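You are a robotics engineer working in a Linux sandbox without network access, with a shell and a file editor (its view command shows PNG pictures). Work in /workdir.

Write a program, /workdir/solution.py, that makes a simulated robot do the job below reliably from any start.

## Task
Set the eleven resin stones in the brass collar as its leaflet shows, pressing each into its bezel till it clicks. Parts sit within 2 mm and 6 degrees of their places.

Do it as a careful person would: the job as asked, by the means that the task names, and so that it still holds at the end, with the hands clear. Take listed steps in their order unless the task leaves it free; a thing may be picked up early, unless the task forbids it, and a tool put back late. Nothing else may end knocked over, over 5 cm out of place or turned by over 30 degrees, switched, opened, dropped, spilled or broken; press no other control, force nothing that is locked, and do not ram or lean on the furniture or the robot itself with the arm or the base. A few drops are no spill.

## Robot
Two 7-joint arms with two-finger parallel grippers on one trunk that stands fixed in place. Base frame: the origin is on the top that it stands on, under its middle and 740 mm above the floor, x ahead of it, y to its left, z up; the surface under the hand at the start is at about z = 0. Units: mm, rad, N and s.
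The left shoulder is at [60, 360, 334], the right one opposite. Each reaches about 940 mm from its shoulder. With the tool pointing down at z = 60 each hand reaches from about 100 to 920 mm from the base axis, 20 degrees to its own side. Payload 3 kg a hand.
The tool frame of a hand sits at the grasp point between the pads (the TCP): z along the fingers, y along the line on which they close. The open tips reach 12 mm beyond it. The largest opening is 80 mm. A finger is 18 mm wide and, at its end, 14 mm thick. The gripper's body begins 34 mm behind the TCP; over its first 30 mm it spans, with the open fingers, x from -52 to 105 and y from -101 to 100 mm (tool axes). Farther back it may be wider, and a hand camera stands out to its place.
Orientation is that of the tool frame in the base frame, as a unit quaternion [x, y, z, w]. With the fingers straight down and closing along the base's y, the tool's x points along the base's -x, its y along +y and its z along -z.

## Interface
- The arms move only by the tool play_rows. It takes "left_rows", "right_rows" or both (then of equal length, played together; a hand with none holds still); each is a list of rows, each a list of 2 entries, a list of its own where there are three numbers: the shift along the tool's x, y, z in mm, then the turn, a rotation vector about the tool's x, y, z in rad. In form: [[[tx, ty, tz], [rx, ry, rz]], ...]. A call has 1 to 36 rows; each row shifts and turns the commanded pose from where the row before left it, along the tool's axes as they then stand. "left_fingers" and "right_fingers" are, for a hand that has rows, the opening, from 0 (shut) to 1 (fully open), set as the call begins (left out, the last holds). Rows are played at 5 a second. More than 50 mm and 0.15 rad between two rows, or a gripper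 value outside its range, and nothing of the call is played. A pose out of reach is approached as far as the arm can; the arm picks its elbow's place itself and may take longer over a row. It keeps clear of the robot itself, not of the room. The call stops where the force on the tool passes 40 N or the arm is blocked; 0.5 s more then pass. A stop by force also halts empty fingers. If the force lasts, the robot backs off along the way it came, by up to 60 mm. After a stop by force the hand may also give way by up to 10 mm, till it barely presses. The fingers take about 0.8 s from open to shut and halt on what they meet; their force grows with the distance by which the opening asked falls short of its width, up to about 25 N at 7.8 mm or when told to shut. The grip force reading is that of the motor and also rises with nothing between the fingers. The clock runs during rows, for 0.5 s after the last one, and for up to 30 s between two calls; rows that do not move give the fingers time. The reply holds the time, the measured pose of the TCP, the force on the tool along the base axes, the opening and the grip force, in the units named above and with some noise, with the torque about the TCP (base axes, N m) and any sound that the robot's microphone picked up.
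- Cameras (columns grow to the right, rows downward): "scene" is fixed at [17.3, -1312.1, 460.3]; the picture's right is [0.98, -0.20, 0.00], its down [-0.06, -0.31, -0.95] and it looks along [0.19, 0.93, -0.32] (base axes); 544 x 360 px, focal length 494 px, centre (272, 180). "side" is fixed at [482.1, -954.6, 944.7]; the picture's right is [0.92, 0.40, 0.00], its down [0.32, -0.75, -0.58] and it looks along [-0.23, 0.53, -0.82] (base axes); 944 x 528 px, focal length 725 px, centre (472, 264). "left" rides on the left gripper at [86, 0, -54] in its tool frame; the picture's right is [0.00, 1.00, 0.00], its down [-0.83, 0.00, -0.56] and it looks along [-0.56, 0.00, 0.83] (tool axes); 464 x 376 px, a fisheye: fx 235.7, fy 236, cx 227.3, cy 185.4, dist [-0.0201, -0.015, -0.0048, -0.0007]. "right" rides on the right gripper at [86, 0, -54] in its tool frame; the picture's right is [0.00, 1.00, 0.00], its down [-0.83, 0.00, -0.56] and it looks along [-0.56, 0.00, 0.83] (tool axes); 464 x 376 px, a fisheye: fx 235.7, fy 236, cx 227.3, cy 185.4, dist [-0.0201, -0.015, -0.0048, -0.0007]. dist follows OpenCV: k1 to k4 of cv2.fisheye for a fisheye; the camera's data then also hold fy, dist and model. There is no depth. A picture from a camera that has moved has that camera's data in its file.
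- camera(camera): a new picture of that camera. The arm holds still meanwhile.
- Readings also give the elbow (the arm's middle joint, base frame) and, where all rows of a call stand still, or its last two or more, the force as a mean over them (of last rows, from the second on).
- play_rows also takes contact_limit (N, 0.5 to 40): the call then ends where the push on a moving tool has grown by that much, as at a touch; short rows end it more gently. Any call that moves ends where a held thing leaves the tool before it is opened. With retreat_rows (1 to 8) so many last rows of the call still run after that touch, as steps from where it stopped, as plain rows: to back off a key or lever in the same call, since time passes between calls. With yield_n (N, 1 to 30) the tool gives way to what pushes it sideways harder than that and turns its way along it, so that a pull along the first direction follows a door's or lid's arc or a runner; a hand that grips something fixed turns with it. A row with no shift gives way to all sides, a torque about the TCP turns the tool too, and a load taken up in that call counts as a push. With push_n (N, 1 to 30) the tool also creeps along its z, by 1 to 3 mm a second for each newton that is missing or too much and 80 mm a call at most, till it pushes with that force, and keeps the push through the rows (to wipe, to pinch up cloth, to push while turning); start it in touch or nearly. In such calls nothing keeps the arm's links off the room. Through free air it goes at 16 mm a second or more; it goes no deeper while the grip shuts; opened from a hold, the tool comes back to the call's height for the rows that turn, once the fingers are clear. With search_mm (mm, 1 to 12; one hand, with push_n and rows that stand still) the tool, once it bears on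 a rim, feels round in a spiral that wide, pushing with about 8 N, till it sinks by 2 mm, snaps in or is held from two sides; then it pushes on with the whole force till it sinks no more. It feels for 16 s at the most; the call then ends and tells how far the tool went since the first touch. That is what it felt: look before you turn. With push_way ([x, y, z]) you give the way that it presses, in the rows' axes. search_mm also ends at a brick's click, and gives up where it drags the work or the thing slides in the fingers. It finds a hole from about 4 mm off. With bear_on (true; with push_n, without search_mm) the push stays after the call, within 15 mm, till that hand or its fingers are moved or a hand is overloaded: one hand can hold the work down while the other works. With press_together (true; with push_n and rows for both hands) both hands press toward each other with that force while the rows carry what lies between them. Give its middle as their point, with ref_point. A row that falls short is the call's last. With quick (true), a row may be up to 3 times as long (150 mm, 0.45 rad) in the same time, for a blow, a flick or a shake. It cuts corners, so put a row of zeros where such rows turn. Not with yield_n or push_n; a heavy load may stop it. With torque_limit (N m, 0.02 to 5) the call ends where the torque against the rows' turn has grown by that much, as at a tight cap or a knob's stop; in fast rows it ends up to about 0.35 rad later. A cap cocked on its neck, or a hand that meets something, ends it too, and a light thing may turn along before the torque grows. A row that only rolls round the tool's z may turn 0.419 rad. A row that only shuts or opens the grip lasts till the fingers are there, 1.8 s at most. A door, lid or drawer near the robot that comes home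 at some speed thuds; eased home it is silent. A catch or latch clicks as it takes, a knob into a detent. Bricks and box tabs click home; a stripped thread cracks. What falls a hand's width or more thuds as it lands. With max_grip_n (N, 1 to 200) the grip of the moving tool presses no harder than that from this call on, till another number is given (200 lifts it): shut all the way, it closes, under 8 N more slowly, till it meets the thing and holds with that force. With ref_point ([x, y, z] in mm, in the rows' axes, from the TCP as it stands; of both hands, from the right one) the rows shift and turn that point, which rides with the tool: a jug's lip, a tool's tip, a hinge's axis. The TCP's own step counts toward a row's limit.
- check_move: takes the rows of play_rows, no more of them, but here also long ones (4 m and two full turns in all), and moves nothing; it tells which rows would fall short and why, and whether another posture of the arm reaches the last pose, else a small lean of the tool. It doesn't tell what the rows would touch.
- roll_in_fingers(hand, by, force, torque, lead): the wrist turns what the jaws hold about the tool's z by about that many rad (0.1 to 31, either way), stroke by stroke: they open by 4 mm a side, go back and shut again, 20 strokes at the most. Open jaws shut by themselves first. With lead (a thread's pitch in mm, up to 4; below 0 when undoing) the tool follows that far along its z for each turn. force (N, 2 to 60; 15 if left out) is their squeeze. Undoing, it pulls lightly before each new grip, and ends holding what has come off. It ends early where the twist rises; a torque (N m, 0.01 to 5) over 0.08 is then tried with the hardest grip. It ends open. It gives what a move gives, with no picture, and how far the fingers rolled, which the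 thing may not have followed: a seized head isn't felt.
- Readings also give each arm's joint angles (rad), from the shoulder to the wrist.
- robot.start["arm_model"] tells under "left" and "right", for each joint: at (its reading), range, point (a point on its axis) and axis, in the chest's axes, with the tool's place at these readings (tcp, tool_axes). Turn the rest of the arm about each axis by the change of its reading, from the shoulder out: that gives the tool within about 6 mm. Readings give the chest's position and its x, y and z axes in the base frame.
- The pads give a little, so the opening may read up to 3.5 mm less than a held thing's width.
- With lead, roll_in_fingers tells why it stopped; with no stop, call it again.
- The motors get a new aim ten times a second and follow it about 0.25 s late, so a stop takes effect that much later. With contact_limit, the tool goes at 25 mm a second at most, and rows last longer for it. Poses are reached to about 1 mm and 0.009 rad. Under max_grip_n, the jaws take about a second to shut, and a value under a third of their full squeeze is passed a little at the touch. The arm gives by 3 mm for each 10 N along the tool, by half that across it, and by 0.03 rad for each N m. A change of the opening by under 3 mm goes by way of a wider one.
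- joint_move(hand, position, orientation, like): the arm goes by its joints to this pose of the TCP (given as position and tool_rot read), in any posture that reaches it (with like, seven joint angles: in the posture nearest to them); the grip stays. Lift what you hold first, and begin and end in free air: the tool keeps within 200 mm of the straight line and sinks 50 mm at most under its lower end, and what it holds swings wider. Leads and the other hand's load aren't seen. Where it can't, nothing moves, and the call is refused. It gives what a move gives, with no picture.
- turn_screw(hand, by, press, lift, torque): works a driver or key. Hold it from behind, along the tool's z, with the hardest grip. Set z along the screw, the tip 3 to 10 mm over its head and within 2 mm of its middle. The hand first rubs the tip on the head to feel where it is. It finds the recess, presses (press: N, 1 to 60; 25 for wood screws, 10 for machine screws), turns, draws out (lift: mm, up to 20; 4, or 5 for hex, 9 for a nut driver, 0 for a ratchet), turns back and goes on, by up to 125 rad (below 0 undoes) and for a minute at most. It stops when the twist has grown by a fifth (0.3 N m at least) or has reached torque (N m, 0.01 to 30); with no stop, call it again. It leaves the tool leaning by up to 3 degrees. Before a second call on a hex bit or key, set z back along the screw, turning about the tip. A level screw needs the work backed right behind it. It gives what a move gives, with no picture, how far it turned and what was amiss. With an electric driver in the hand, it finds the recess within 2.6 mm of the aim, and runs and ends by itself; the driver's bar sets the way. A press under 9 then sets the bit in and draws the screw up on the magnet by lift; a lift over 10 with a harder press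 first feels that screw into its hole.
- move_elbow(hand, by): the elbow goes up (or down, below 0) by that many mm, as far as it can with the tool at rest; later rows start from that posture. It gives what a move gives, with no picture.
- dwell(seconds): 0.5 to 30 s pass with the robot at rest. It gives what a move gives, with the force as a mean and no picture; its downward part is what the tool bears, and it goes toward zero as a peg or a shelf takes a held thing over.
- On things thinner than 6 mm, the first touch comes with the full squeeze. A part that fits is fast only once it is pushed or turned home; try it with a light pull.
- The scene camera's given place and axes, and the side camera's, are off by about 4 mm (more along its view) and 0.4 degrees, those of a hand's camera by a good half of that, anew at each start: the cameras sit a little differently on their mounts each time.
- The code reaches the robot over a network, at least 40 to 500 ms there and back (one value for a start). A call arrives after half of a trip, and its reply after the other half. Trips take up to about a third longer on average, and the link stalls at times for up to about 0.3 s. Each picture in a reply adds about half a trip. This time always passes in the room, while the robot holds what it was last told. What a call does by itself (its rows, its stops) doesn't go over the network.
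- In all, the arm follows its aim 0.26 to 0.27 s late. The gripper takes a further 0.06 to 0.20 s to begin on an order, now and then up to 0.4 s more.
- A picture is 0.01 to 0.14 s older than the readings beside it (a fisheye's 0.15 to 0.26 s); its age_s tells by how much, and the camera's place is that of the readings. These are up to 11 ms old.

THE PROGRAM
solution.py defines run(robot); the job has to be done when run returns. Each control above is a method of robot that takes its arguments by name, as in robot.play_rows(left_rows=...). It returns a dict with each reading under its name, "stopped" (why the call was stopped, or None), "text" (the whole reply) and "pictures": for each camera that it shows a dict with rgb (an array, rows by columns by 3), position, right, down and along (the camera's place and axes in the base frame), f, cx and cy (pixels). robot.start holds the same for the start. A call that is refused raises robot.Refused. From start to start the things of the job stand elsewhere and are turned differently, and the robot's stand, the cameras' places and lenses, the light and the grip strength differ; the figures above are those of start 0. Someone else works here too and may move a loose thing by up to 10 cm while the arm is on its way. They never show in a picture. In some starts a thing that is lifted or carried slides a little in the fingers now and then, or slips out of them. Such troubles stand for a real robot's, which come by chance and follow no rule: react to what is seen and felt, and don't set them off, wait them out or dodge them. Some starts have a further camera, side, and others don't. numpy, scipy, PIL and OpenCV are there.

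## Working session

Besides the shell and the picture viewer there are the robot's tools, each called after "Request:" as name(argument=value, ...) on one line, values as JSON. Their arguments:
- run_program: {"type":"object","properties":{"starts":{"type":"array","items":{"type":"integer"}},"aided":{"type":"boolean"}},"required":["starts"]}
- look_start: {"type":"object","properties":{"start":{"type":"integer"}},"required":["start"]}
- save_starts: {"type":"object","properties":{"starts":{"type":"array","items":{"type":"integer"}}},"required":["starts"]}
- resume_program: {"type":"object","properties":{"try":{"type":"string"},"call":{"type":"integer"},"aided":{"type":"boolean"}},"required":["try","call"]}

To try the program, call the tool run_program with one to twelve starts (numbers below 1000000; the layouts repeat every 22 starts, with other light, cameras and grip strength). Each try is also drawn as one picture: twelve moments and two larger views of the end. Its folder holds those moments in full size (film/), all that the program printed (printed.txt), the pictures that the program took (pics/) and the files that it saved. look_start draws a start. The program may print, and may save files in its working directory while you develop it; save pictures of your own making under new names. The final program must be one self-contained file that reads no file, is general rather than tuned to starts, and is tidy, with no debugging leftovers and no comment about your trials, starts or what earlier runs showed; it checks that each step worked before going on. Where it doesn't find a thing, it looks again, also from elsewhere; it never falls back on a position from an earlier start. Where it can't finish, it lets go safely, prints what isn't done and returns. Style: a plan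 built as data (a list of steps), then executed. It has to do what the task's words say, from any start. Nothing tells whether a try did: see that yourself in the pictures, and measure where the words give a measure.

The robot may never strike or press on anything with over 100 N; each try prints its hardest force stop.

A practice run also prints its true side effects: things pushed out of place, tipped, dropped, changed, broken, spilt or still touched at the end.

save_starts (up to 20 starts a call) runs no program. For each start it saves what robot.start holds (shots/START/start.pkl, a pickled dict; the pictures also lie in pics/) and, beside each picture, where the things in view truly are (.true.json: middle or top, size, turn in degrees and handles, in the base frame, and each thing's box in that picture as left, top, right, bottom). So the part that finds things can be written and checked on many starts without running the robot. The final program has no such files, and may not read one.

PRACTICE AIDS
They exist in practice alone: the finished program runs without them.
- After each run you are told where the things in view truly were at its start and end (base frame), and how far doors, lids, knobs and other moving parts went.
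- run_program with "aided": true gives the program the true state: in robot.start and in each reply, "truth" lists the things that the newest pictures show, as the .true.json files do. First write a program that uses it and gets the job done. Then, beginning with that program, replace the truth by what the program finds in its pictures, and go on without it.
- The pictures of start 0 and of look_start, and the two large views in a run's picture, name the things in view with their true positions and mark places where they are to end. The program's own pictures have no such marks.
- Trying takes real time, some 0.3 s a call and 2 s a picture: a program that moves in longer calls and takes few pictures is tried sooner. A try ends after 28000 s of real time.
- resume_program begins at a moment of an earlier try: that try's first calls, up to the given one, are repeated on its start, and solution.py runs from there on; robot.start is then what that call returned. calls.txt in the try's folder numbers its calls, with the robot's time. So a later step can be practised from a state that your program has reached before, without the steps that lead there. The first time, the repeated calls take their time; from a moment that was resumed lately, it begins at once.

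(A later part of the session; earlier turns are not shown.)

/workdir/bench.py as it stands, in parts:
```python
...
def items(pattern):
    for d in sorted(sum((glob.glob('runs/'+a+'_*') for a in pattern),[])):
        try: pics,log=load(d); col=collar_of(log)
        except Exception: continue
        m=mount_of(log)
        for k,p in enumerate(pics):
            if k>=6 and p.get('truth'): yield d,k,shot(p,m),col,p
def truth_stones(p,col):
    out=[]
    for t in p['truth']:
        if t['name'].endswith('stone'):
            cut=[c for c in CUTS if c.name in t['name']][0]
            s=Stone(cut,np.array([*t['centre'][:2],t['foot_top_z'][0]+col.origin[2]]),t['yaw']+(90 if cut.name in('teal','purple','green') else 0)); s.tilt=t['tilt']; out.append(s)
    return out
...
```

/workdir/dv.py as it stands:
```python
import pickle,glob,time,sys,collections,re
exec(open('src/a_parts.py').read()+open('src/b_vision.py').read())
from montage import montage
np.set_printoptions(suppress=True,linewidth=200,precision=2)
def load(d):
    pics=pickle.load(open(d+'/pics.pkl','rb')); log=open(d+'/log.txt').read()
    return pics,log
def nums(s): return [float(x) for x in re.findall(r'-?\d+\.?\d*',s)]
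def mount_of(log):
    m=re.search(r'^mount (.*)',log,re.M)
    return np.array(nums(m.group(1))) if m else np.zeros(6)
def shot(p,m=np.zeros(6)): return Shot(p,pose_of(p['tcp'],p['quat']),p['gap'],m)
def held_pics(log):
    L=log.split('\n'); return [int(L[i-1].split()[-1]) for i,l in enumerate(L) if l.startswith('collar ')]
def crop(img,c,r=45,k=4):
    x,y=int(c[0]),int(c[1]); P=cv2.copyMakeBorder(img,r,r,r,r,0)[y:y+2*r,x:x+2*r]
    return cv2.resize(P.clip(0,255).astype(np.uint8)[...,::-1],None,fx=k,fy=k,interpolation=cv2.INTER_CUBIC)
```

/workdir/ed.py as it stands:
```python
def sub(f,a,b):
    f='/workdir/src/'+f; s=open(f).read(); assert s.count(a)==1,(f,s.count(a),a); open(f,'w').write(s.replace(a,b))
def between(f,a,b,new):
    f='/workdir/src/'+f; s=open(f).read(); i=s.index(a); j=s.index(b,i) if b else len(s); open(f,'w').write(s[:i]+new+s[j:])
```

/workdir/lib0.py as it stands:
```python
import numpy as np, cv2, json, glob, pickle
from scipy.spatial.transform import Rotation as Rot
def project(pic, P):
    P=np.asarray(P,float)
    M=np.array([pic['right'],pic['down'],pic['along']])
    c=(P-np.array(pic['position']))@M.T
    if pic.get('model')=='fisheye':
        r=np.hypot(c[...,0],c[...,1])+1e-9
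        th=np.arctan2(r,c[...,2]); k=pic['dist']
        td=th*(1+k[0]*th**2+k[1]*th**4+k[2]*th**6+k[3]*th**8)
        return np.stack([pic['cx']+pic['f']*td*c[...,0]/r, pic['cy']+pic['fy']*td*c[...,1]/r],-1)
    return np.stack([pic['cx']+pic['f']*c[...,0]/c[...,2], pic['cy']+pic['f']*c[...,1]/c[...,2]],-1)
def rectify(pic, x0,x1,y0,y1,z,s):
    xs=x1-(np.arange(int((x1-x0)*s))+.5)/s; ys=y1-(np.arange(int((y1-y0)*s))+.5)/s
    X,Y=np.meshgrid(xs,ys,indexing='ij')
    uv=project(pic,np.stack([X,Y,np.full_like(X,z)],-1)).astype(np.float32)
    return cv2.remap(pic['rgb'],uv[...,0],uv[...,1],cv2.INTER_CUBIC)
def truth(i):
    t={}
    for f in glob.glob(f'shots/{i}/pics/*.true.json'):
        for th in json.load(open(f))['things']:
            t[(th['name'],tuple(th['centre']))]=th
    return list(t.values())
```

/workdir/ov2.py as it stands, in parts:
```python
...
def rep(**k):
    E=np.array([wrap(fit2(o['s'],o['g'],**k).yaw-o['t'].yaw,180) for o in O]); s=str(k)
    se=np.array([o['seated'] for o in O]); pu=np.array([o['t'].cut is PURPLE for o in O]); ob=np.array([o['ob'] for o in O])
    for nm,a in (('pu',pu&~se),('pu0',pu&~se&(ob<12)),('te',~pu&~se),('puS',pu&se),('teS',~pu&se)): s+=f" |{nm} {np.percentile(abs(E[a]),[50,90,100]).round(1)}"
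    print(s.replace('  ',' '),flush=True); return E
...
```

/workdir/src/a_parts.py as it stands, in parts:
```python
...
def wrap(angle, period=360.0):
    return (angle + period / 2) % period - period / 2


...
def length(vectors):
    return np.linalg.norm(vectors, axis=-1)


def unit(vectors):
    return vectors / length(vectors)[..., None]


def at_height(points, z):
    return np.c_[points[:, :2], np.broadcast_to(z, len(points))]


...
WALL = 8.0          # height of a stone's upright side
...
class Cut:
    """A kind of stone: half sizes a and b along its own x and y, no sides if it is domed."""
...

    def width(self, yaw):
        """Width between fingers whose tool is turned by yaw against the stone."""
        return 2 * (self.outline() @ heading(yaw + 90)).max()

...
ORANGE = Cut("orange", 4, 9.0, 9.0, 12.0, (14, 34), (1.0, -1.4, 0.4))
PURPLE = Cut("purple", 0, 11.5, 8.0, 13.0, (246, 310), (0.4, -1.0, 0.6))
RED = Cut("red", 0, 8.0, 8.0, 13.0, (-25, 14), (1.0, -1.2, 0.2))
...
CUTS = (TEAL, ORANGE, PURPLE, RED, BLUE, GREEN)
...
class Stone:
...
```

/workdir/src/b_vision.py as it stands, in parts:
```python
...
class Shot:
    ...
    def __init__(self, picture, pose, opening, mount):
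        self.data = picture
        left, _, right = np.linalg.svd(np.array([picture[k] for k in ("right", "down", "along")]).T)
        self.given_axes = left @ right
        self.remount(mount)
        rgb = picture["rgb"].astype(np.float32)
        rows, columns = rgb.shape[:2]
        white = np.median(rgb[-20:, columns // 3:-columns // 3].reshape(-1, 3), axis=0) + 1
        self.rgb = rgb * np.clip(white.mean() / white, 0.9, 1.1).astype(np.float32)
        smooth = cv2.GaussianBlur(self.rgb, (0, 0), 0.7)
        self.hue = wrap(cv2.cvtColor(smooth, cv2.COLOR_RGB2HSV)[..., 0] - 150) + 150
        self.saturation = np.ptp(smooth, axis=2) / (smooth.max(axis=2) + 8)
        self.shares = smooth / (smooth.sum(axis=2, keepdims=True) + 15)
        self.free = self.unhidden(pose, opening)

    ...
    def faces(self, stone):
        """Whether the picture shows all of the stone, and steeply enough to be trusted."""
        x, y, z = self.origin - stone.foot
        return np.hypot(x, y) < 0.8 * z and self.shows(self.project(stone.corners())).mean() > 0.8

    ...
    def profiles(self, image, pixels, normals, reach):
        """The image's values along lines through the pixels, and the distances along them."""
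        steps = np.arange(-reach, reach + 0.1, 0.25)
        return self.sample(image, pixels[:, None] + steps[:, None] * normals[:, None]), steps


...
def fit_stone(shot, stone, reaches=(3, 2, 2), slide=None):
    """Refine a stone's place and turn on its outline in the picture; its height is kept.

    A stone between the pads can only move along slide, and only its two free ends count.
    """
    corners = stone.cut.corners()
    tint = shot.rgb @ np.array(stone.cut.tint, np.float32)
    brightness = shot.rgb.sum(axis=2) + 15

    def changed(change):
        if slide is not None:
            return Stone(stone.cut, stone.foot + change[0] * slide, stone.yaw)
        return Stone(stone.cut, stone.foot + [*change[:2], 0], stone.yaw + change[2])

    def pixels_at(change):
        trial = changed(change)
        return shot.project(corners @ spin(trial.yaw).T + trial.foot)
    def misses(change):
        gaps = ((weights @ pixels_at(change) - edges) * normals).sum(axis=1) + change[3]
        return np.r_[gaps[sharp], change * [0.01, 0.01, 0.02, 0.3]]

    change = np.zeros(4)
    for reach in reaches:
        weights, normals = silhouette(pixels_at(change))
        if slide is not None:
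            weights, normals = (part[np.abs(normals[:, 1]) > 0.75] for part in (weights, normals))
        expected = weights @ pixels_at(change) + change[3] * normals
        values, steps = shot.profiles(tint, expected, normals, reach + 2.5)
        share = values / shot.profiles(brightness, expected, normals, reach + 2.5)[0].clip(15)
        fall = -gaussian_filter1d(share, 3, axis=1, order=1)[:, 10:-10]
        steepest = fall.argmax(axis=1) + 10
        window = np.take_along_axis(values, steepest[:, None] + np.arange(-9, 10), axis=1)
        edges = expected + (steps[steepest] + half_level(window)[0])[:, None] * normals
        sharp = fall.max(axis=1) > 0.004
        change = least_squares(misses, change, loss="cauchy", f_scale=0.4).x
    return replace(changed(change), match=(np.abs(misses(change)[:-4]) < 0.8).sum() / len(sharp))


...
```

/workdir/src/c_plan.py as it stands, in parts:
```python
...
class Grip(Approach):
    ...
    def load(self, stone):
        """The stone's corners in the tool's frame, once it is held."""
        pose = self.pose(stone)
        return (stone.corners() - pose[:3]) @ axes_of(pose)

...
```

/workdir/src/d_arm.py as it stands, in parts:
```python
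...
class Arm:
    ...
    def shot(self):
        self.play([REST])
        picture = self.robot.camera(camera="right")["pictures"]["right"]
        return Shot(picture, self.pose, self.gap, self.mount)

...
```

```bash
cd /workdir && export OMP_NUM_THREADS=1 && python hb.py | cut -c1-170; grep -E "^EXP|pop" runs/023_start28/log.txt | cut -c1-220 | head -70
```

```text
('25', 1) pu rel [-7 -7 -7 -7 -8 -7] tilt [1, 1, 1, 1, 1, 1] gap 14.2 14.2 off [-1.  0. -0.] [-1. -1. -1.]
('25', 2) pu rel [5 6 6 6 6 6] tilt [0, 0, 0, 0, 0, 0] gap 14.1 14.2 off [-0. -0. -1.] [ 0. -0. -1.]
('25', 3) pu rel [4] tilt [0] gap 14.1 14.1 off [ 2.  0. -0.] [ 2.  0. -0.]
('25', 4) pu rel [8 8 8 8 8] tilt [0, 1, 1, 1, 0] gap 14.5 14.5 off [-0.  0. -1.] [-1.  0. -1.]
('25', 5) te rel [2 2 2 2 2 2] tilt [0, 0, 0, 0, 0, 1] gap 20.2 19.6 off [-2. -0. -1.] [-3. -0. -1.]
('25', 6) te rel [4 4 5 4 4 5] tilt [0, 0, 0, 0, 0, 0] gap 20.3 20.1 off [ 0.  0. -1.] [ 2.  0. -1.]
('28', 1) pu rel [3 3 2 3 3 2] tilt [0, 0, 0, 0, 0, 0] gap 13.3 13.3 off [ 2. -0. -1.] [ 1. -0. -1.]
('28', 2) pu rel [4 4 4 4 4 4] tilt [0, 0, 0, 1, 0, 0] gap 13.2 13.2 off [-0.  0. -1.] [-0. -0. -1.]
('28', 3) pu rel [-6 -6 -6 -6 -6 -6] tilt [1, 0, 0, 1, 0, 1] gap 14.5 14.5 off [ 1. -0. -0.] [ 1. -0. -1.]
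('28', 4) pu rel [4 5 4 4 5 5] tilt [0, 1, 0, 0, 1, 1] gap 13.3 13.3 off [ 0.  0. -1.] [ 1. -0. -0.]
('28', 5) pu rel [6 6 6 6 7 6] tilt [0, 0, 0, 0, 0, 0] gap 14.2 14.2 off [ 1. -0. -0.] [ 1. -0. -1.]
('28', 6) te rel [5 5 4 4 5 4] tilt [0, 0, 0, 0, 0, 0] gap 19.6 19.6 off [ 1. -0. -1.] [ 1.  1. -1.]
('28', 7) te rel [5 5 5 5 5 5] tilt [1, 0, 0, 0, 0, 0] gap 20.2 20.2 off [ 0.  0. -1.] [ 1.  0. -1.]
('30', 1) pu rel [2 2 2 2 2 2] tilt [0, 0, 0, 0, 0, 1] gap 13.8 13.8 off [-2.  0. -1.] [-2. -0. -1.]
('30', 2) pu rel [2 2 3 3 2 3] tilt [0, 1, 0, 0, 1, 0] gap 14.0 14.0 off [-2. -0. -1.] [-2.  0. -1.]
('30', 3) pu rel [2 1 2 2 2 2] tilt [0, 0, 0, 0, 0, 0] gap 13.7 13.7 off [ 0.  0. -0.] [ 0. -0. -1.]
('30', 4) pu rel [-6 -6 -6 -6 -6 -6] tilt [0, 0, 0, 0, 0, 0] gap 14.2 14.2 off [-1.  0. -1.] [-1.  0. -0.]
('30', 5) pu rel [6 6 6 6 6 7] tilt [0, 1, 0, 0, 0, 0] gap 14.3 14.3 off [-1.  0. -1.] [-1. -1. -0.]
('30', 6) te rel [9 9 9 9 9 9] tilt [0, 0, 0, 0, 0, 0] gap 20.4 20.4 off [-1.  0. -1.] [-1. -1. -1.]
('30', 7) te rel [-4 -3 -4 -3 -4 -3] tilt [0, 0, 0, 0, 0, 1] gap 20.1 20.1 off [ 0.  0. -0.] [ 0. -1. -1.]
('34', 1) pu rel [4 5 4 5 4 5] tilt [1, 1, 1, 0, 1, 0] gap 14.4 14.4 off [-0. -0. -1.] [-1. -0. -1.]
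('34', 2) pu rel [7 8 7 7 7 8] tilt [0, 0, 1, 0, 0, 0] gap 14.8 14.8 off [ 0. -0. -1.] [ 0. -0. -1.]
('34', 3) pu rel [0 0 0 0 0 0] tilt [0, 0, 0, 0, 0, 0] gap 14.1 14.1 off [-1. -0. -1.] [-1.  0.  0.]
('34', 4) pu rel [4 4 4 5 5 5] tilt [0, 1, 0, 0, 0, 1] gap 14.3 14.3 off [-0. -0. -1.] [ 0. -1. -0.]
('34', 5) pu rel [0 0 0 0 0 0] tilt [0, 0, 1, 0, 0, 0] gap 14.4 14.4 off [-1.  0. -0.] [-2. -0. -1.]
('34', 6) te rel [5 4 4 4 4 4] tilt [0, 0, 0, 0, 0, 0] gap 20.4 20.4 off [-1. -0. -1.] [-1. -0. -1.]
('34', 7) te rel [-4 -4 -3 -4 -4 -4] tilt [0, 0, 1, 0, 1, 1] gap 20.0 20.0 off [-1.  1. -1.] [-1. -1. -1.]
('37', 1) pu rel [5 5 5 5 5 5] tilt [0, 0, 0, 0, 0, 0] gap 14.5 14.4 off [ 0.  0. -1.] [-0. -0. -1.]
('37', 2) pu rel [ 3  2  3  3  3 -8] tilt [0, 0, 0, 0, 1, 1] gap 14.4 14.6 off [ 1.  0. -1.] [ 1. -0. -3.]
('37', 3) pu rel [-5 -6 -6 -6 -6 -6] tilt [0, 1, 0, 0, 1, 1] gap 14.6 14.6 off [ 1.  0. -1.] [ 1. -0. -1.]
('37', 4) pu rel [0 0 0 0 0] tilt [1, 1, 1, 1, 1] gap 14.2 14.2 off [-1.  0. -1.] [-1.  0. -1.]
('37', 5) pu rel [-4 -4 -4 -4 -4 -4] tilt [0, 1, 0, 0, 0, 0] gap 14.1 14.2 off [-0.  0. -1.] [-0. -1. -1.]
('37', 6) te rel [7 7 7 7 7 7] tilt [0, 1, 1, 1, 0, 1] gap 20.6 20.6 off [-1.  0. -1.] [-0.  0. -1.]
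('37', 7) te rel [3 2 2 2 2 3] tilt [1, 1, 1, 1, 1, 1] gap 20.3 20.3 off [-1. -0. -0.] [-0.  0. -1.]
('41', 1) pu rel [3 2 3 2 3 2] tilt [0, 0, 1, 0, 1, 1] gap 14.3 14.1 off [-0. -0. -1.] [-0. -0. -0.]
('41', 2) pu rel [-2 -2 -2 -2 -2 -2] tilt [0, 1, 0, 0, 1, 1] gap 14.5 14.5 off [ 1.  0. -1.] [ 0. -0. -1.]
('41', 3) pu rel [-5 -5 -5 -6 -6 -5] tilt [0, 0, 0, 0, 0, 0] gap 14.7 14.7 off [ 1. -0. -1.] [ 2.  0. -1.]
('41', 4) pu rel [3 4 3 3 4 3] tilt [0, 0, 0, 0, 0, 0] gap 14.3 14.3 off [ 1.  0. -1.] [ 0. -0. -0.]
('41', 5) pu rel [-4 -4 -4 -4 -7 -6] tilt [0, 1, 0, 0, 0, 1] gap 14.6 14.6 off [ 2. -0. -1.] [ 0. -0. -1.]
('41', 6) te rel [2 2 2 2 3 2] tilt [0, 0, 1, 0, 0, 0] gap 20.0 20.0 off [ 2. -1. -1.] [ 2. -0. -1.]
('41', 7) te rel [2 2 3 3 3 3] tilt [0, 0, 0, 0, 0, 0] gap 20.5 20.3 off [ 1. -0. -1.] [ 1.  0. -1.]
EXP height 0.80
EXP right purple touch 18 yaw -6.43 snap [1.1, 0.1, -1.7] [-0.06, -0.02, 0.01] 13.20 [([332.0, -455.0, 30.0], -97.0, 1), ([357.0, -389.0, 23.0], -90.0, 0)]
EXP push 2 0.20 0
EXP push 3 0.20 0
EXP push 4 0.20 0
EXP push 6 0.20 0
EXP push 9 0.20 0
EXP push 12 0.20 0
EXP right purple pushed 19 yaw -6.45 None [-3.7, 0.1, 10.4] [0.0, 0.05, 0.0] 13.20 [([332.0, -455.0, 30.0], -97.0, 1), ([357.0, -390.0, 23.0], -90.0, 0)]
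EXP right purple released 20 yaw -6.46 None [-0.1, 0.4, -0.1] [0.0, 0.01, 0.0] 19.30 [([332.0, -455.0, 30.0], -97.0, 0), ([357.0, -390.0, 23.0], -90.0, 0)]
EXP right purple view0/130 21 yaw -0.14 None [-0.1, -0.6, 0.5] [-0.01, -0.01, -0.01] 79.80 [([332.0, -455.0, 30.0], -97.0, 0), ([357.0, -390.0, 23.0], -90.0, 0)]
EXP right purple view0/170 22 yaw -0.14 None [0.3, -0.4, 0.4] [0.0, 0.03, -0.02] 79.80 [([332.0, -455.0, 30.0], -97.0, 0), ([357.0, -390.0, 23.0], -90.0, 0)]
EXP right purple view50/130 23 yaw 50.16 None [-0.1, 0.5, -0.5] [0.03, 0.0, -0.01] 79.80 [([332.0, -455.0, 30.0], -97.0, 0), ([357.0, -390.0, 23.0], -90.0, 0)]
EXP right purple view50/170 24 yaw 50.03 None [-0.6, -0.5, -0.1] [-0.02, 0.01, 0.0] 79.80 [([332.0, -455.0, 30.0], -97.0, 0), ([357.0, -390.0, 23.0], -90.0, 0)]
EXP right purple view-50/130 25 yaw -49.99 None [-0.7, -0.1, 0.5] [0.0, 0.03, -0.03] 79.80 [([332.0, -455.0, 30.0], -97.0, 0), ([357.0, -390.0, 23.0], -90.0, 0)]
EXP right purple view-50/170 26 yaw -49.99 None [-0.1, -0.1, 0.6] [-0.01, 0.01, -0.02] 79.80 [([332.0, -455.0, 30.0], -97.0, 0), ([357.0, -390.0, 23.0], -90.0, 0)]
  #143 rows=4 fingers=0.0 t192 [ 328.6 -454.1   45.2   -6.6   24.7    0.1] F[ 0.1  0.1 -0.1] g14.2 q3 -0.2 heard: pop
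EXP right purple regrip 27 yaw -6.59 pop [0.4, 0.6, -0.1] [0.01, 0.0, 0.04] 14.20 [([332.0, -455.0, 30.0], -96.0, 0), ([357.0, -389.0, 23.0], -90.0, 0)]
EXP right purple twist 28 yaw -3.28 snap [-2.0, -1.3, 6.6] [0.03, 0.02, -0.05] 14.10 [([332.0, -454.0, 30.0], -95.0, 0), ([357.0, -389.0, 23.0], -90.0, 0)]
EXP right purple twist 29 yaw 0.34 None [-2.0, 0.6, 7.3] [0.01, -0.02, -0.12] 14.10 [([332.0, -454.0, 30.0], -95.0, 0), ([357.0, -389.0, 23.0], -90.0, 0)]
EXP right purple twist 30 yaw 3.53 None [-1.4, 0.4, 7.7] [0.03, 0.01, -0.21] 14.20 [([333.0, -455.0, 30.0], -95.0, 0), ([357.0, -389.0, 23.0], -90.0, 0)]
  #155 rows=4 fingers=0.24 t203 [ 328.6 -454.8   45.     3.5   24.7   -0. ] F[ 0.  -0.1  0.2] g19.1 q3 -0.2 heard: pop
EXP right purple open 31 yaw 3.53 pop [0.5, 1.2, -0.3] [0.0, 0.01, 0.01] 19.10 [([333.0, -455.0, 30.0], -95.0, 0), ([358.0, -389.0, 23.0], -90.0, 0)]
EXP right purple up 32 yaw 4.00 None [0.1, -0.3, -1.3] [0.0, 0.0, -0.03] 19.10 [([333.0, -455.0, 30.0], -95.0, 0), ([358.0, -389.0, 23.0], -90.0, 0)]
EXP clicked again
EXP right purple pressed 33 yaw 4.00 snap [-0.4, 0.4, 0.9] [0.0, 0.0, 0.0] 0.00 [([333.0, -454.0, 30.0], -95.0, 0), ([358.0, -389.0, 23.0], -90.0, 0)]
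EXP height 2.49
EXP middle teal touch 36 yaw 6.48 None [1.0, -0.1, -0.6] [-0.01, 0.0, 0.01] 20.10 [([299.0, -389.0, 32.0], -83.0, 0), ([357.0, -390.0, 23.0], -91.0, 0)]
EXP push 2 2.19 0
EXP push 3 1.89 0
EXP push 4 1.89 0
EXP push 6 0.49 1
EXP middle teal pushed 37 yaw 6.46 snap [4.1, 0.0, 4.0] [0.05, -0.09, -0.02] 20.10 [([300.0, -389.0, 30.0], -83.0, 0), ([357.0, -389.0, 23.0], -90.0, 0)]
EXP middle teal released 38 yaw 6.46 None [-0.1, 0.0, 0.6] [0.02, 0.0, 0.0] 25.30 [([300.0, -389.0, 30.0], -83.0, 0), ([357.0, -389.0, 23.0], -90.0, 0)]
EXP middle teal view0/130 39 yaw -0.16 None [-0.4, 0.9, -0.4] [-0.01, 0.0, 0.01] 79.80 [([300.0, -389.0, 30.0], -83.0, 0), ([357.0, -389.0, 23.0], -90.0, 0)]
EXP middle teal view0/170 40 yaw -0.15 None [0.8, 0.0, -0.2] [0.01, -0.02, 0.02] 79.80 [([300.0, -389.0, 30.0], -83.0, 0), ([357.0, -389.0, 23.0], -90.0, 0)]
EXP middle teal view50/130 41 yaw 50.13 None [-0.4, 0.5, -0.2] [0.01, 0.01, -0.01] 79.80 [([300.0, -389.0, 30.0], -83.0, 0), ([357.0, -389.0, 23.0], -90.0, 0)]
EXP middle teal view50/170 42 yaw 50.07 None [-0.1, -0.5, 0.0] [0.0, -0.02, 0.02] 79.80 [([300.0, -389.0, 30.0], -83.0, 0), ([357.0, -389.0, 23.0], -90.0, 0)]
EXP middle teal view-50/130 43 yaw -49.92 None [-0.1, 0.0, -0.3] [-0.02, -0.01, -0.03] 79.80 [([300.0, -389.0, 30.0], -83.0, 0), ([357.0, -389.0, 23.0], -90.0, 0)]
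EXP middle teal view-50/170 44 yaw -49.92 None [0.4, 0.4, 0.0] [-0.05, -0.01, -0.02] 79.80 [([300.0, -389.0, 30.0], -83.0, 0), ([357.0, -389.0, 23.0], -90.0, 0)]
  #230 rows=4 fingers=0.0 t285 [ 296.8 -389.6   45.     6.8   24.8   -0. ] F[0.3 0.3 0.1] g20.0 q3 -0.1 heard: pop
EXP middle teal regrip 45 yaw 6.82 pop [0.8, 0.1, -0.8] [0.0, 0.01, -0.04] 20.00 [([300.0, -389.0, 30.0], -84.0, 0), ([357.0, -389.0, 23.0], -90.0, 0)]
EXP middle teal twist 46 yaw 3.37 snap [-2.5, -0.2, 7.3] [0.07, 0.0, 0.14] 20.00 [([300.0, -389.0, 30.0], -85.0, 0), ([357.0, -389.0, 23.0], -90.0, 0)]
EXP middle teal twist 47 yaw 0.17 None [-1.9, 2.3, 8.4] [0.07, -0.04, 0.16] 19.90 [([301.0, -390.0, 30.0], -85.0, 0), ([357.0, -390.0, 23.0], -91.0, 0)]
EXP middle teal twist 48 yaw -3.02 None [-0.2, 2.3, 6.1] [0.0, 0.04, 0.27] 20.10 [([301.0, -390.0, 30.0], -86.0, 0), ([358.0, -390.0, 23.0], -91.0, 0)]
  #242 rows=4 fingers=0.31 t296 [ 296.3 -389.4   44.7   -3.1   24.9    0.4] F[-0.1  0.2 -0.1] g24.9 q3 -0.1 heard: pop
EXP middle teal open 49 yaw -3.13 pop [0.0, -1.5, 0.3] [0.02, 0.0, -0.02] 24.90 [([301.0, -390.0, 30.0], -87.0, 0), ([357.0, -390.0, 23.0], -91.0, 0)]
EXP middle teal up 50 yaw -3.61 None [0.3, 0.1, -0.7] [0.02, -0.01, -0.03] 24.90 [([301.0, -390.0, 30.0], -87.0, 0), ([357.0, -390.0, 23.0], -91.0, 0)]
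EXP clicked again
EXP middle teal pressed 51 yaw -3.62 snap [0.0, -0.7, -0.2] [-0.03, 0.01, -0.02] 0.00 [([301.0, -390.0, 30.0], -87.0, 0), ([358.0, -390.0, 23.0], -91.0, 0)]
```

View /workdir/v/a.png

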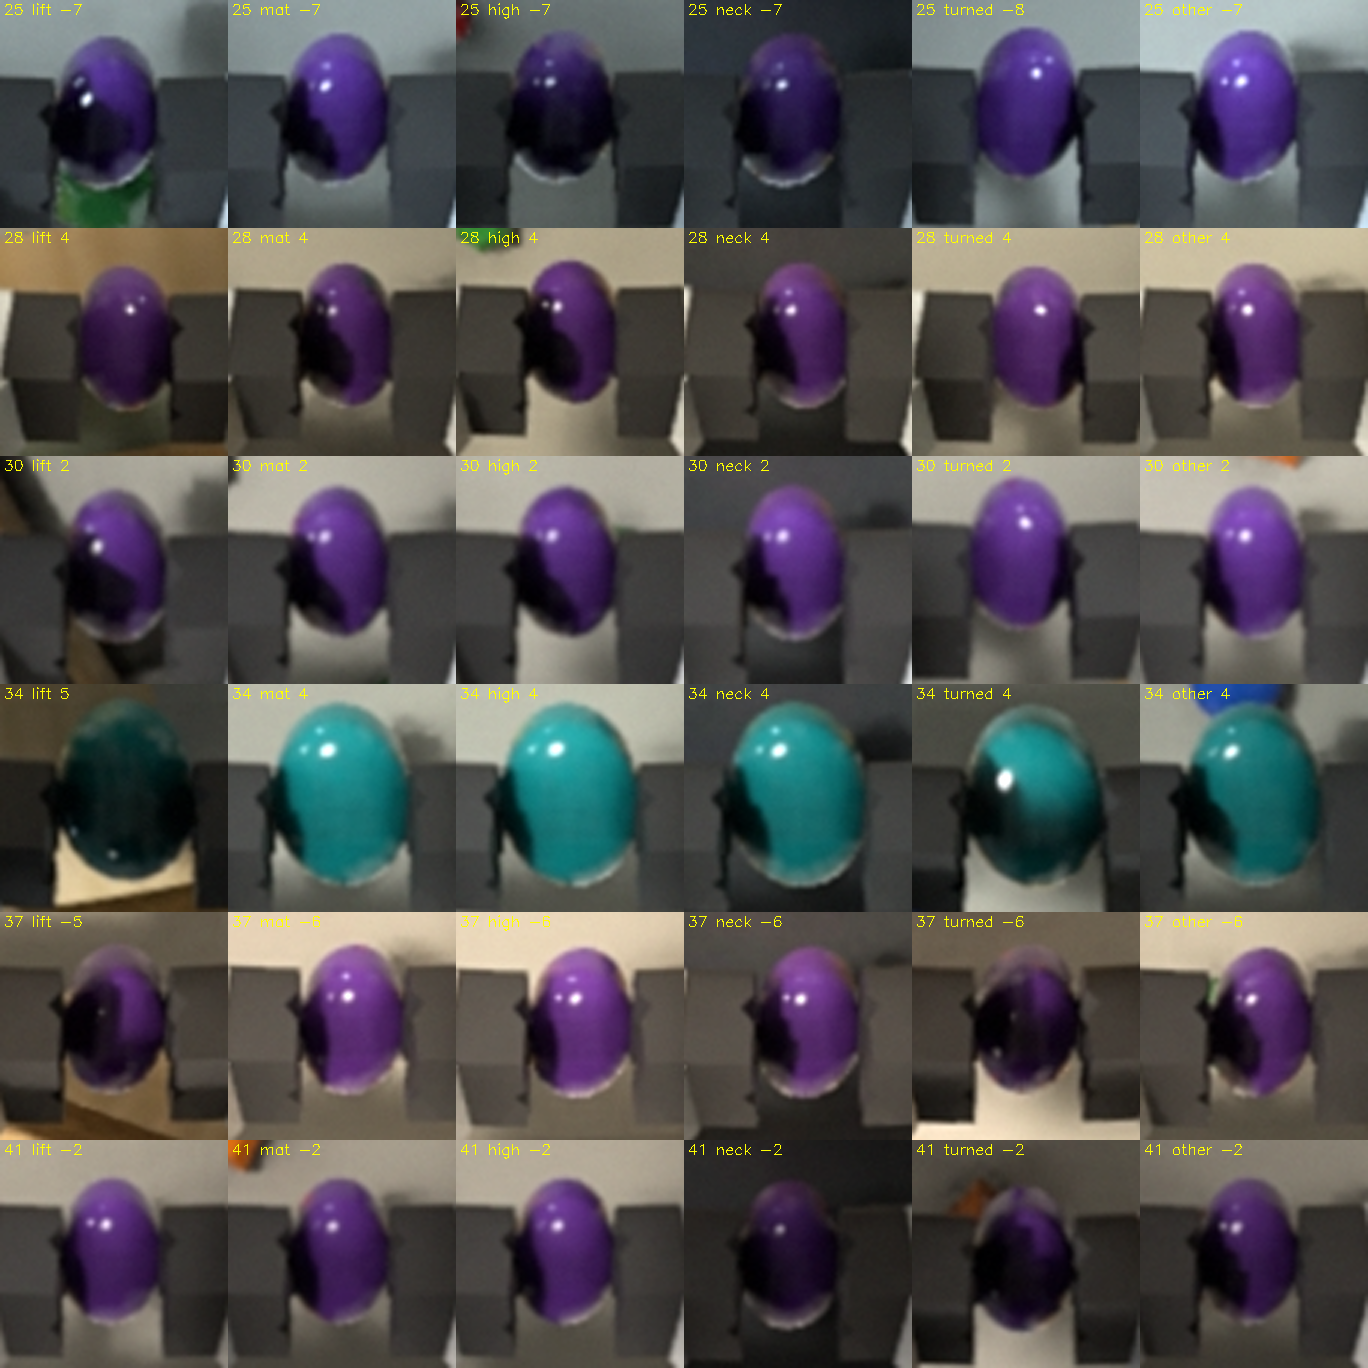

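```bash
cd /workdir && export OMP_NUM_THREADS=1 && cat >> ov2.py <<'E'
if A[:1]==['6']:
    O=[o for o in O if o['ob']<14]
    print(len(O), sum(o['seated'] for o in O))
    if A[1]=='a':
        for k in (dict(gamma=1.0),dict(gamma=1.0,win=11),dict(win=11),dict(gamma=1.0,w=(0.33,-0.55,0.22))): rep(z0=7,**k)
    else:
        for k in (dict(z0=6),dict(z0=7),dict(z0=8),dict(z0=7,win=9)): rep(**{**dict(w=(0.33,-0.55,0.22),win=11),**k})
E
(python ov2.py 6 a & python ov2.py 6 b; wait); cat bench.py
```

```text
165 25
{'z0': 7, 'gamma': 1.0} |pu [0.8 2.4 6.8] |pu0 [1. 2.8 6.8] |te [1. 2.1 3.3] |puS [ 1.5 3. 11. ] |teS [0.9 1.9 6.5]
165 25
{'w': (0.33, -0.55, 0.22), 'win': 11, 'z0': 6} |pu [0.5 1.2 1.9] |pu0 [0.6 1.4 1.9] |te [0.5 1.1 1.4] |puS [0.5 0.7 1.5] |teS [0.9 1.6 2.2]
{'z0': 7, 'gamma': 1.0, 'win': 11} |pu [0.8 2.2 6. ] |pu0 [0.9 2.4 6. ] |te [0.9 1.9 2.5] |puS [ 1.  2.4 11.4] |teS [1. 1.7 6.1]
{'w': (0.33, -0.55, 0.22), 'win': 11, 'z0': 7} |pu [0.5 1.3 2. ] |pu0 [0.6 1.3 1.9] |te [0.5 1.1 1.5] |puS [0.5 0.7 0.9] |teS [0.9 1.6 2.2]
{'z0': 7, 'win': 11} |pu [0.5 1.3 2.6] |pu0 [0.6 1.3 2.6] |te [0.6 1.1 1.4] |puS [ 0.2 2. 11.1] |teS [0.9 1.6 1.9]
{'w': (0.33, -0.55, 0.22), 'win': 11, 'z0': 8} |pu [0.6 1.6 2.6] |pu0 [0.6 1.6 2.1] |te [0.5 1.2 1.9] |puS [0.4 0.6 0.7] |teS [0.9 1.5 1.6]
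{'z0': 7, 'gamma': 1.0, 'w': (0.33, -0.55, 0.22)} |pu [0.9 2.4 5.8] |pu0 [1.1 2.6 5.8] |te [0.9 2.1 3.9] |puS [ 1.8 2.9 11.2] |teS [0.8 2.4 5.7]
{'w': (0.33, -0.55, 0.22), 'win': 9, 'z0': 7} |pu [0.7 1.8 2.9] |pu0 [0.7 1.9 2.9] |te [0.5 1.4 1.7] |puS [0.5 1.2 1.2] |teS [0.9 1.6 3.3]
exec(open('dv.py').read())
def collar_of(log):
    m=re.search(r'^calibrated (.*)',log,re.M); n=nums(m.group(1)); return Collar(np.array(n[:3]),n[3])
def items(pattern):
    for d in sorted(sum((glob.glob('runs/'+a+'_*') for a in pattern),[])):
        try: pics,log=load(d); col=collar_of(log)
        except Exception: continue
        m=mount_of(log)
        for k,p in enumerate(pics):
            if k>=6 and p.get('truth'): yield d,k,shot(p,m),col,p
def truth_stones(p,col):
    out=[]
    for t in p['truth']:
        if t['name'].endswith('stone'):
            cut=[c for c in CUTS if c.name in t['name']][0]
            s=Stone(cut,np.array([*t['centre'][:2],t['foot_top_z'][0]+col.origin[2]]),t['yaw']+(90 if cut.name in('teal','purple','green') else 0)); s.tilt=t['tilt']; out.append(s)
    return out
if __name__=='__main__':
    n=collections.Counter(); E=collections.defaultdict(list); t0=time.time()
    for d,k,s,col,p in items(sys.argv[1:]):
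        T=truth_stones(p,col); F=find_stones(s,col,[t for t in T if t.foot[2]>22])
        for t in T:
            if t.foot[2]<5 and s.faces(t):
                n[t.cut.name]+=1
                if not t.among(F,6): n['miss '+t.cut.name]+=1; print('miss',d[5:],k,t.cut.name,t.foot)
        for f in F:
            for t in T:
                if t.foot[2]<5 and t.among([f],6) and s.faces(t) and length(s.origin-t.foot)<175:
                    E[t.cut.name].append((*(f.foot-t.foot-[1,1,0]*np.mean([g.foot-u.foot for g in [f] for u in [t]],0)*0)[:2],wrap(f.yaw-t.yaw,t.cut.period or 1e-3),f.match))
            if not f.among(T,14): n['false '+f.cut.name]+=1; print('false',d[5:],k,f.cut.name,f.foot,col.to_own(f.foot)[:2],round(f.match,2),s.faces(f))
            if sum(g.among([f],12) for g in F)>1: n['double']+=1
    print(sorted(n.items()),time.time()-t0)
    for c,v in E.items():
        v=np.array(v); print(c,len(v),'yaw',np.percentile(abs(v[:,2]),[50,90,100]),'match',np.percentile(v[:,3],[0,10,50]))
```

```bash
cd /workdir && export OMP_NUM_THREADS=1 && cat > pb.py <<'E'
import sys; A=sys.argv[1:]
__name__='b'; exec(open('bench.py').read())
import os
if not os.path.exists('/tmp/all.pkl'):
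    D=[]
    for d,k,s,col,p in items(['016','013','021']):
        if p['gap']<8: continue
        for t in truth_stones(p,col):
            if t.tilt<2 and s.faces(t) and length(t.foot-p['tcp'])>30 and (t.foot[2]<3 or 22<t.foot[2]<26) and length(s.origin-t.foot)<185:
                D.append((d[5:],k,t.cut.name,t.foot,t.yaw,{a:v for a,v in p.items() if a!='truth'},mount_of(open(d+'/log.txt').read())))
    pickle.dump(D,open('/tmp/all.pkl','wb'))
D=pickle.load(open('/tmp/all.pkl','rb')); rng=np.random.default_rng(0); O=[]; S={}
for d,k,name,foot,yaw,p,m in D:
    if (d,k) not in S: S[d,k]=shot(p,m)
    s=S[d,k]; cut=[c for c in CUTS if c.name==name][0]; v=s.origin-foot
    O.append(dict(d=d,s=s,t=Stone(cut,foot,yaw),v=v,ob=np.degrees(np.arctan2(length(v[:2]),v[2])),seated=foot[2]>20,g=Stone(cut,foot+[*rng.uniform(-1,1,2),0],yaw+rng.uniform(-6,6))))
def rep(tag=''):
    R=[fit_stone(o['s'],o['g']) for o in O]
    e=np.array([(r.foot-o['t'].foot)[:2] for r,o in zip(R,O)]); ds=np.array([o['d'] for o in O]); ob=np.array([o['ob'] for o in O]); se=np.array([o['seated'] for o in O])
    for d in set(ds): e[ds==d]-=np.median(e[(ds==d)&(ob<20)],0)
    y=np.array([wrap(r.yaw-o['t'].yaw,o['t'].cut.period or 1e-6) for r,o in zip(R,O)]); m=np.array([r.match for r in R])
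    rad=np.array([ee@unit(o['v'][:2]) for ee,o in zip(e,O)]); nm=np.array([o['t'].cut.name for o in O])
    print(tag)
    for c in CUTS:
        s=f"{c.name:7s}"
        for t,a in (('mat<14',~se&(ob<14)),('mat>14',~se&(ob>=14)),('seat',se&(ob<25))):
            a=a&(nm==c.name)
            if a.sum(): s+=f"|{t} n{a.sum()} pos{np.percentile(length(e[a]),[50,95]).round(1)} rad{np.median(rad[a]):.1f} yaw{np.percentile(abs(y[a]),[50,90,100]).round(1)} m{np.percentile(m[a],[5,50]).round(2)}"
        print(s.replace('  ',' ').replace('[ ','['),flush=True)
rep()
E
python pb.py
cp -r src /tmp/src_before
python - <<'E'
from ed import *
sub('a_parts.py','PURPLE = Cut("purple", 0, 11.5, 8.0, 13.0, (246, 310), (0.4, -1.0, 0.6))','PURPLE = Cut("purple", 0, 11.5, 8.0, 13.0, (246, 310), (0.66, -1.1, 0.44))')
sub('a_parts.py','''    def width(self, yaw):''','''    def crown(self):
        """The corners of the part that shows its colour: the wall mirrors the ground."""
        corners = self.corners()
        return at_height(corners, np.maximum(corners[:, 2], WALL - 1))

    def width(self, yaw):''')
sub('b_vision.py','''    corners = stone.cut.corners()
    tint = shot.rgb @ np.array(stone.cut.tint, np.float32)
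    brightness = shot.rgb.sum(axis=2) + 15
''','''    corners, mix = stone.cut.crown(), np.array(stone.cut.tint, np.float32)
    tint, tinge = shot.light @ mix, shot.rgb @ mix / (shot.rgb.sum(axis=2) + 15)
''')
sub('b_vision.py','''        values, steps = shot.profiles(tint, expected, normals, reach + 2.5)
        share = values / shot.profiles(brightness, expected, normals, reach + 2.5)[0].clip(15)
        fall = -gaussian_filter1d(share, 3, axis=1, order=1)[:, 10:-10]
        steepest = fall.argmax(axis=1) + 10
        window = np.take_along_axis(values, steepest[:, None] + np.arange(-9, 10), axis=1)
''','''        values, steps = shot.profiles(tint, expected, normals, reach + 3)
        shares, _ = shot.profiles(tinge, expected, normals, reach + 3)
        fall = -gaussian_filter1d(shares, 3, axis=1, order=1)[:, 12:-12]
        steepest = fall.argmax(axis=1) + 12
        window = np.take_along_axis(values, steepest[:, None] + np.arange(-11, 12), axis=1)
''')
sub('b_vision.py','''        smooth = cv2.GaussianBlur(self.rgb''','''        self.light = 255 * (self.rgb / 255) ** 2.2
        smooth = cv2.GaussianBlur(self.rgb''')
sub('b_vision.py','change * [0.01, 0.01, 0.02, 0.3]','change * [0.01, 0.01, 0.02, 0.1]')
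E
grep -n "class Shot" src/*.py; python pb.py
```

```text
teal  |mat<14 n36 pos[0.6 1.1] rad-0.3 yaw[1.4 3. 5. ] m[0.89 0.98]|mat>14 n37 pos[0.5 1.2] rad-0.4 yaw[2.7 4.3 8.5] m[0.7 0.79]|seat n11 pos[0.6 2.2] rad-0.5 yaw[2.1 3.7 4.7] m[0.67 0.83]
orange |mat<14 n52 pos[0.5 2.2] rad-0.2 yaw[0.4 1.3 4.9] m[0.44 0.91]|mat>14 n153 pos[0.8 1.5] rad-0.6 yaw[0.4 1.1 2.6] m[0.71 0.83]|seat n20 pos[0.8 2.9] rad-0.8 yaw[0.2 1.1 1.6] m[0.73 0.86]
purple |mat<14 n101 pos[0.6 1.3] rad-0.4 yaw[1. 3.3 7.7] m[0.94 1. ]|mat>14 n115 pos[0.7 1.6] rad-0.5 yaw[2.5 6.3 11. ] m[0.7 0.9]|seat n12 pos[0.8 1.7] rad-0.7 yaw[1.9 4.2 6.4] m[0.75 0.84]
red  |mat<14 n47 pos[0.5 1.1] rad-0.2 yaw[0. 0. 0.] m[0.88 0.98]|mat>14 n172 pos[0.9 1.9] rad-0.7 yaw[0. 0. 0.] m[0.62 0.81]|seat n1 pos[0.8 0.8] rad-0.7 yaw[0. 0. 0.] m[0.71 0.71]
blue  |mat<14 n26 pos[0.6 1.3] rad-0.4 yaw[0. 0. 0.] m[0.84 0.94]|mat>14 n138 pos[0.8 1.8] rad-0.6 yaw[0. 0. 0.] m[0.65 0.8 ]|seat n6 pos[0.9 1.1] rad-0.0 yaw[0. 0. 0.] m[0.55 0.81]
green |mat<14 n29 pos[0.7 1.4] rad-0.4 yaw[0.4 1.6 2.6] m[0.7 0.94]|mat>14 n173 pos[1. 1.8] rad-0.9 yaw[1. 4. 7.5] m[0.6 0.77]|seat n4 pos[1.3 1.7] rad-1.3 yaw[0.4 2.3 3.1] m[0.72 0.8 ]
src/b_vision.py:5:class Shot:
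Still running in the background as job /tmp/bash_jobs.1000/fb523337e766 (pid 4367).
```

```bash
sleep 60; cat /tmp/bash_jobs.1000/fb523337e766/stdout | tail -8; free -m; ps aux | grep python | head
```

```text
teal  |mat<14 n36 pos[0.6 1.1] rad-0.3 yaw[1.4 3. 5. ] m[0.89 0.98]|mat>14 n37 pos[0.5 1.2] rad-0.4 yaw[2.7 4.3 8.5] m[0.7 0.79]|seat n11 pos[0.6 2.2] rad-0.5 yaw[2.1 3.7 4.7] m[0.67 0.83]
orange |mat<14 n52 pos[0.5 2.2] rad-0.2 yaw[0.4 1.3 4.9] m[0.44 0.91]|mat>14 n153 pos[0.8 1.5] rad-0.6 yaw[0.4 1.1 2.6] m[0.71 0.83]|seat n20 pos[0.8 2.9] rad-0.8 yaw[0.2 1.1 1.6] m[0.73 0.86]
purple |mat<14 n101 pos[0.6 1.3] rad-0.4 yaw[1. 3.3 7.7] m[0.94 1. ]|mat>14 n115 pos[0.7 1.6] rad-0.5 yaw[2.5 6.3 11. ] m[0.7 0.9]|seat n12 pos[0.8 1.7] rad-0.7 yaw[1.9 4.2 6.4] m[0.75 0.84]
red  |mat<14 n47 pos[0.5 1.1] rad-0.2 yaw[0. 0. 0.] m[0.88 0.98]|mat>14 n172 pos[0.9 1.9] rad-0.7 yaw[0. 0. 0.] m[0.62 0.81]|seat n1 pos[0.8 0.8] rad-0.7 yaw[0. 0. 0.] m[0.71 0.71]
blue  |mat<14 n26 pos[0.6 1.3] rad-0.4 yaw[0. 0. 0.] m[0.84 0.94]|mat>14 n138 pos[0.8 1.8] rad-0.6 yaw[0. 0. 0.] m[0.65 0.8 ]|seat n6 pos[0.9 1.1] rad-0.0 yaw[0. 0. 0.] m[0.55 0.81]
green |mat<14 n29 pos[0.7 1.4] rad-0.4 yaw[0.4 1.6 2.6] m[0.7 0.94]|mat>14 n173 pos[1. 1.8] rad-0.9 yaw[1. 4. 7.5] m[0.6 0.77]|seat n4 pos[1.3 1.7] rad-1.3 yaw[0.4 2.3 3.1] m[0.72 0.8 ]
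src/b_vision.py:5:class Shot:
               total        used        free      shared  buff/cache   available
Mem:            3991         226        3873          13          32        3765
Swap:              0           0           0
agent     4505  0.0  0.0   4148  2576 ?        R    20:44   0:00 grep python
```

```bash
cd /workdir && export OMP_NUM_THREADS=1 && python - <<'E'
s=open('pb.py').read()
s=s.replace("if (d,k) not in S: S[d,k]=shot(p,m)","if (d,k) not in S: S={(d,k):shot(p,m)}")
s=s.replace("O.append(dict(d=d,s=s,","O.append(dict(d=d,").replace("yaw+rng.uniform(-6,6))))","yaw+rng.uniform(-6,6)))); O[-1]['r']=fit_stone(s,O[-1]['g'])")
s=s.replace("R=[fit_stone(o['s'],o['g']) for o in O]","R=[o['r'] for o in O]")
open('pb.py','w').write(s)
E
time timeout 400 python pb.py
```

```text
teal  |mat<14 n36 pos[0.5 0.8] rad-0.2 yaw[0.6 1. 1.5] m[0.98 1. ]|mat>14 n37 pos[0.5 0.9] rad-0.2 yaw[1.2 3.1 9.9] m[0.7 0.88]|seat n11 pos[0.6 2. ] rad-0.3 yaw[1.4 3. 8.6] m[0.71 0.94]
orange |mat<14 n52 pos[0.4 1.5] rad-0.0 yaw[0.4 0.9 2.2] m[0.42 1. ]|mat>14 n153 pos[0.6 1.1] rad0.2 yaw[0.4 1. 1.9] m[0.75 0.96]|seat n20 pos[0.7 2.2] rad-0.4 yaw[0.3 0.9 1.3] m[0.73 0.98]
purple |mat<14 n101 pos[0.5 1.1] rad-0.0 yaw[0.5 1.4 2.1] m[1. 1.]|mat>14 n115 pos[0.5 1.4] rad0.0 yaw[2.  8.1 13.3] m[0.73 0.9 ]|seat n12 pos[0.4 1. ] rad-0.1 yaw[1.3 6.7 7.2] m[0.89 0.98]
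red  |mat<14 n47 pos[0.4 1.5] rad-0.1 yaw[0. 0. 0.] m[0.96 1. ]|mat>14 n172 pos[0.6 1.5] rad-0.4 yaw[0. 0. 0.] m[0.75 0.9 ]|seat n1 pos[0.4 0.4] rad-0.3 yaw[0. 0. 0.] m[0.9 0.9]
blue  |mat<14 n26 pos[0.4 1.3] rad-0.2 yaw[0. 0. 0.] m[0.9 1. ]|mat>14 n138 pos[0.7 1.9] rad-0.3 yaw[0. 0. 0.] m[0.67 0.89]|seat n6 pos[0.7 1.6] rad-0.2 yaw[0. 0. 0.] m[0.82 0.91]
green |mat<14 n29 pos[0.5 1.6] rad-0.0 yaw[0.4 0.8 1.1] m[0.87 1. ]|mat>14 n173 pos[0.5 1. ] rad-0.0 yaw[0.6 1.3 4.1] m[0.75 0.94]|seat n4 pos[0.5 0.9] rad-0.4 yaw[1.8 2.4 2.6] m[0.81 0.91]
real	1m8.471s
user	0m51.136s
sys	0m16.930s
```

```bash
cd /workdir && grep -oh "heard: [^|]*" runs/*/log.txt | sort | uniq -c | sort -rn; grep -h -B6 -A3 "heard: .*pop" runs/016*/log.txt runs/013*/log.txt | cut -c1-200 | head -60; cat tp.py
```

```text
     37 heard: snap 
     17 heard: snap
      6 heard: pop
      1 heard: thud 
held [-0.7 -0.   0. ] 0.62
expected orange [ 313.2 -427.3   32.9] minus truth [ 0.2 -2.3  0.9] -0.56 1.00
seen orange [ 313.2 -426.6   32.9] minus truth [ 0.2 -1.6  0.9] -0.56 0.62
  #224 rows=2 t409 [ 313.5 -428.5   47.4  -90.    24.8   -0.3] F[ 1.  -0.7 -0.6] g16.7 q3 -0.1 
  #225 rows=12 contact_limit=4 t412 [ 312.3 -428.1   43.5  -90.    25.    -0.3] F[-1.4  0.3 -1.4] g16.7 q3 -0.1 heard: snap | stopped in row 8 (right hand): the force on the tool changed by as much as
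touch [-0.9 -0.   0.7] 1
  #226 rows=4 fingers=0.26 t414 [ 313.2 -428.4   44.4  -89.6   24.9    0.2] F[-0.4  0.2 -0.2] g20.8 q3 -0.1 heard: pop
  #227 rows=3 t415 [ 313.1 -429.5   65.3  -89.6   24.9    0.2] F[-0.9  0.4 -0.1] g20.8 q3 -0.1 
SET right orange
===== set the left purple stone 0
--
held [ 2.6 -0.   0. ] 0.67
expected green [ 291.2 -327.2   32.5] minus truth [ 0.2 -0.2  1.5] -0.86 1.00
seen green [ 293.4 -328.4   32.5] minus truth [ 2.4 -1.4  1.5] -0.86 0.67
  #379 rows=2 t678 [ 287.9 -326.7   47.1  -29.4   25.1    0.2] F[0.3 0.  0.2] g19.6 q3 0.0 
  #380 rows=12 contact_limit=4 t681 [ 288.  -326.8   42.7  -29.7   24.9   -0.2] F[ 0.9  1.6 -1.1] g19.6 q3 0.0 heard: snap | stopped in row 10 (right hand): the force on the tool changed by as much as
touch [ 0.5 -0.6  0.3] 1
  #381 rows=4 fingers=0.3 t683 [ 286.8 -327.7   43.8  -29.7   24.9   -0.2] F[ 0.2  0.2 -0.1] g23.8 q3 0.0 heard: pop
  #382 rows=3 t685 [ 288.4 -327.2   66.2  -29.9   24.9   -0.2] F[ 0.4  0.6 -1. ] g23.8 q3 0.0 
SET left green
===== set the right green stone 0
import pickle,glob,time,sys,collections
from lib0 import truth
exec(open('src/a_parts.py').read()+open('src/c_plan.py').read())
np.set_printoptions(suppress=True,linewidth=200)
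def layout(i):
    S={}
    for t in truth(i):
        if t['name'].endswith('stone'):
            cut=[c for c in CUTS if c.name in t['name']][0]
            S[tuple(t['centre'])]=Stone(cut,np.r_[t['centre'][:2],0],t['yaw']+(90 if cut.name in('teal','purple','green') else 0))
    return Collar(np.array([301,-190 if i in(3,4,18,19,20) else -390,0.]),0),list(S.values())
def sg(g,s): p=g.pose(s); return f"a{twist_of(p):.0f}p{p[4]:.0f}"+(f"r{p[5]:.0f}" if abs(p[5])>.1 else '')
if __name__=='__main__':
  for i in ([int(a) for a in sys.argv[1:]] or range(22)):
    c,S=layout(i); out=[]; t0=time.time(); hub=np.array([330,c.origin[1],100,0,25,0.])
    for s in sorted(S,key=lambda s:CUTS.index(s.cut)):
        k=[n for n,b in enumerate(BEZELS) if b.cut is s.cut][-1]; tgt=c.seated(BEZELS[k]); txt=''; others=[q for q in S if q is not s]
        TF=Terrain(c,others+[c.seated(q) for q in BEZELS[:k]]); T=Terrain(c,others); name=f"{s.cut.name[:2]}({s.foot[0]:.0f},{s.foot[1]:.0f})"
        for hop in range(5):
            g=next(direct_grips(s,tgt,TF),None)
            if g:
                if not next(TF.routes(g.descent(s,c)[0],hub,30,g.load(s)),None): txt+=' NOROUTE-direct'
                break
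            if next(viewpoints(s.foot,T),None) is None: txt+=' NOVIEW'
            g=next(rough_grips(s,T),None)
            if g:
                n=next((p for p in resting_places(s,g,T) if any(direct_grips(p,tgt,TF,(4,)))),None); txt+=' grip '+sg(g,s)
                if n is None: txt+=' NOSPOT'; break
                if not next(T.routes(g.descent(s,c)[0],g.descent(n,c)[0],30,g.load(s)),None): txt+=' NOROUTE'
            else:
                g=next(drags(s,T),None)
                if g is None: txt+=' NONE'; break
                n=replace(s,foot=s.foot+g.shift); txt+=f" drag {sg(g,s)} lw{leeway(g.pose(s)[None],80)[0]:.0f} {g.shift[:2].round().astype(int)}"
                if not next(T.routes(hub,g.descent(s,c)[0],80,None),None): txt+=' NOROUTE'
            s=n; S=others+[s]
        else: txt+=' UNSOLVED'
        if txt: out.append(name+txt)
    print(i,'%.0fs'%(time.time()-t0),' | '.join(out),flush=True)
```

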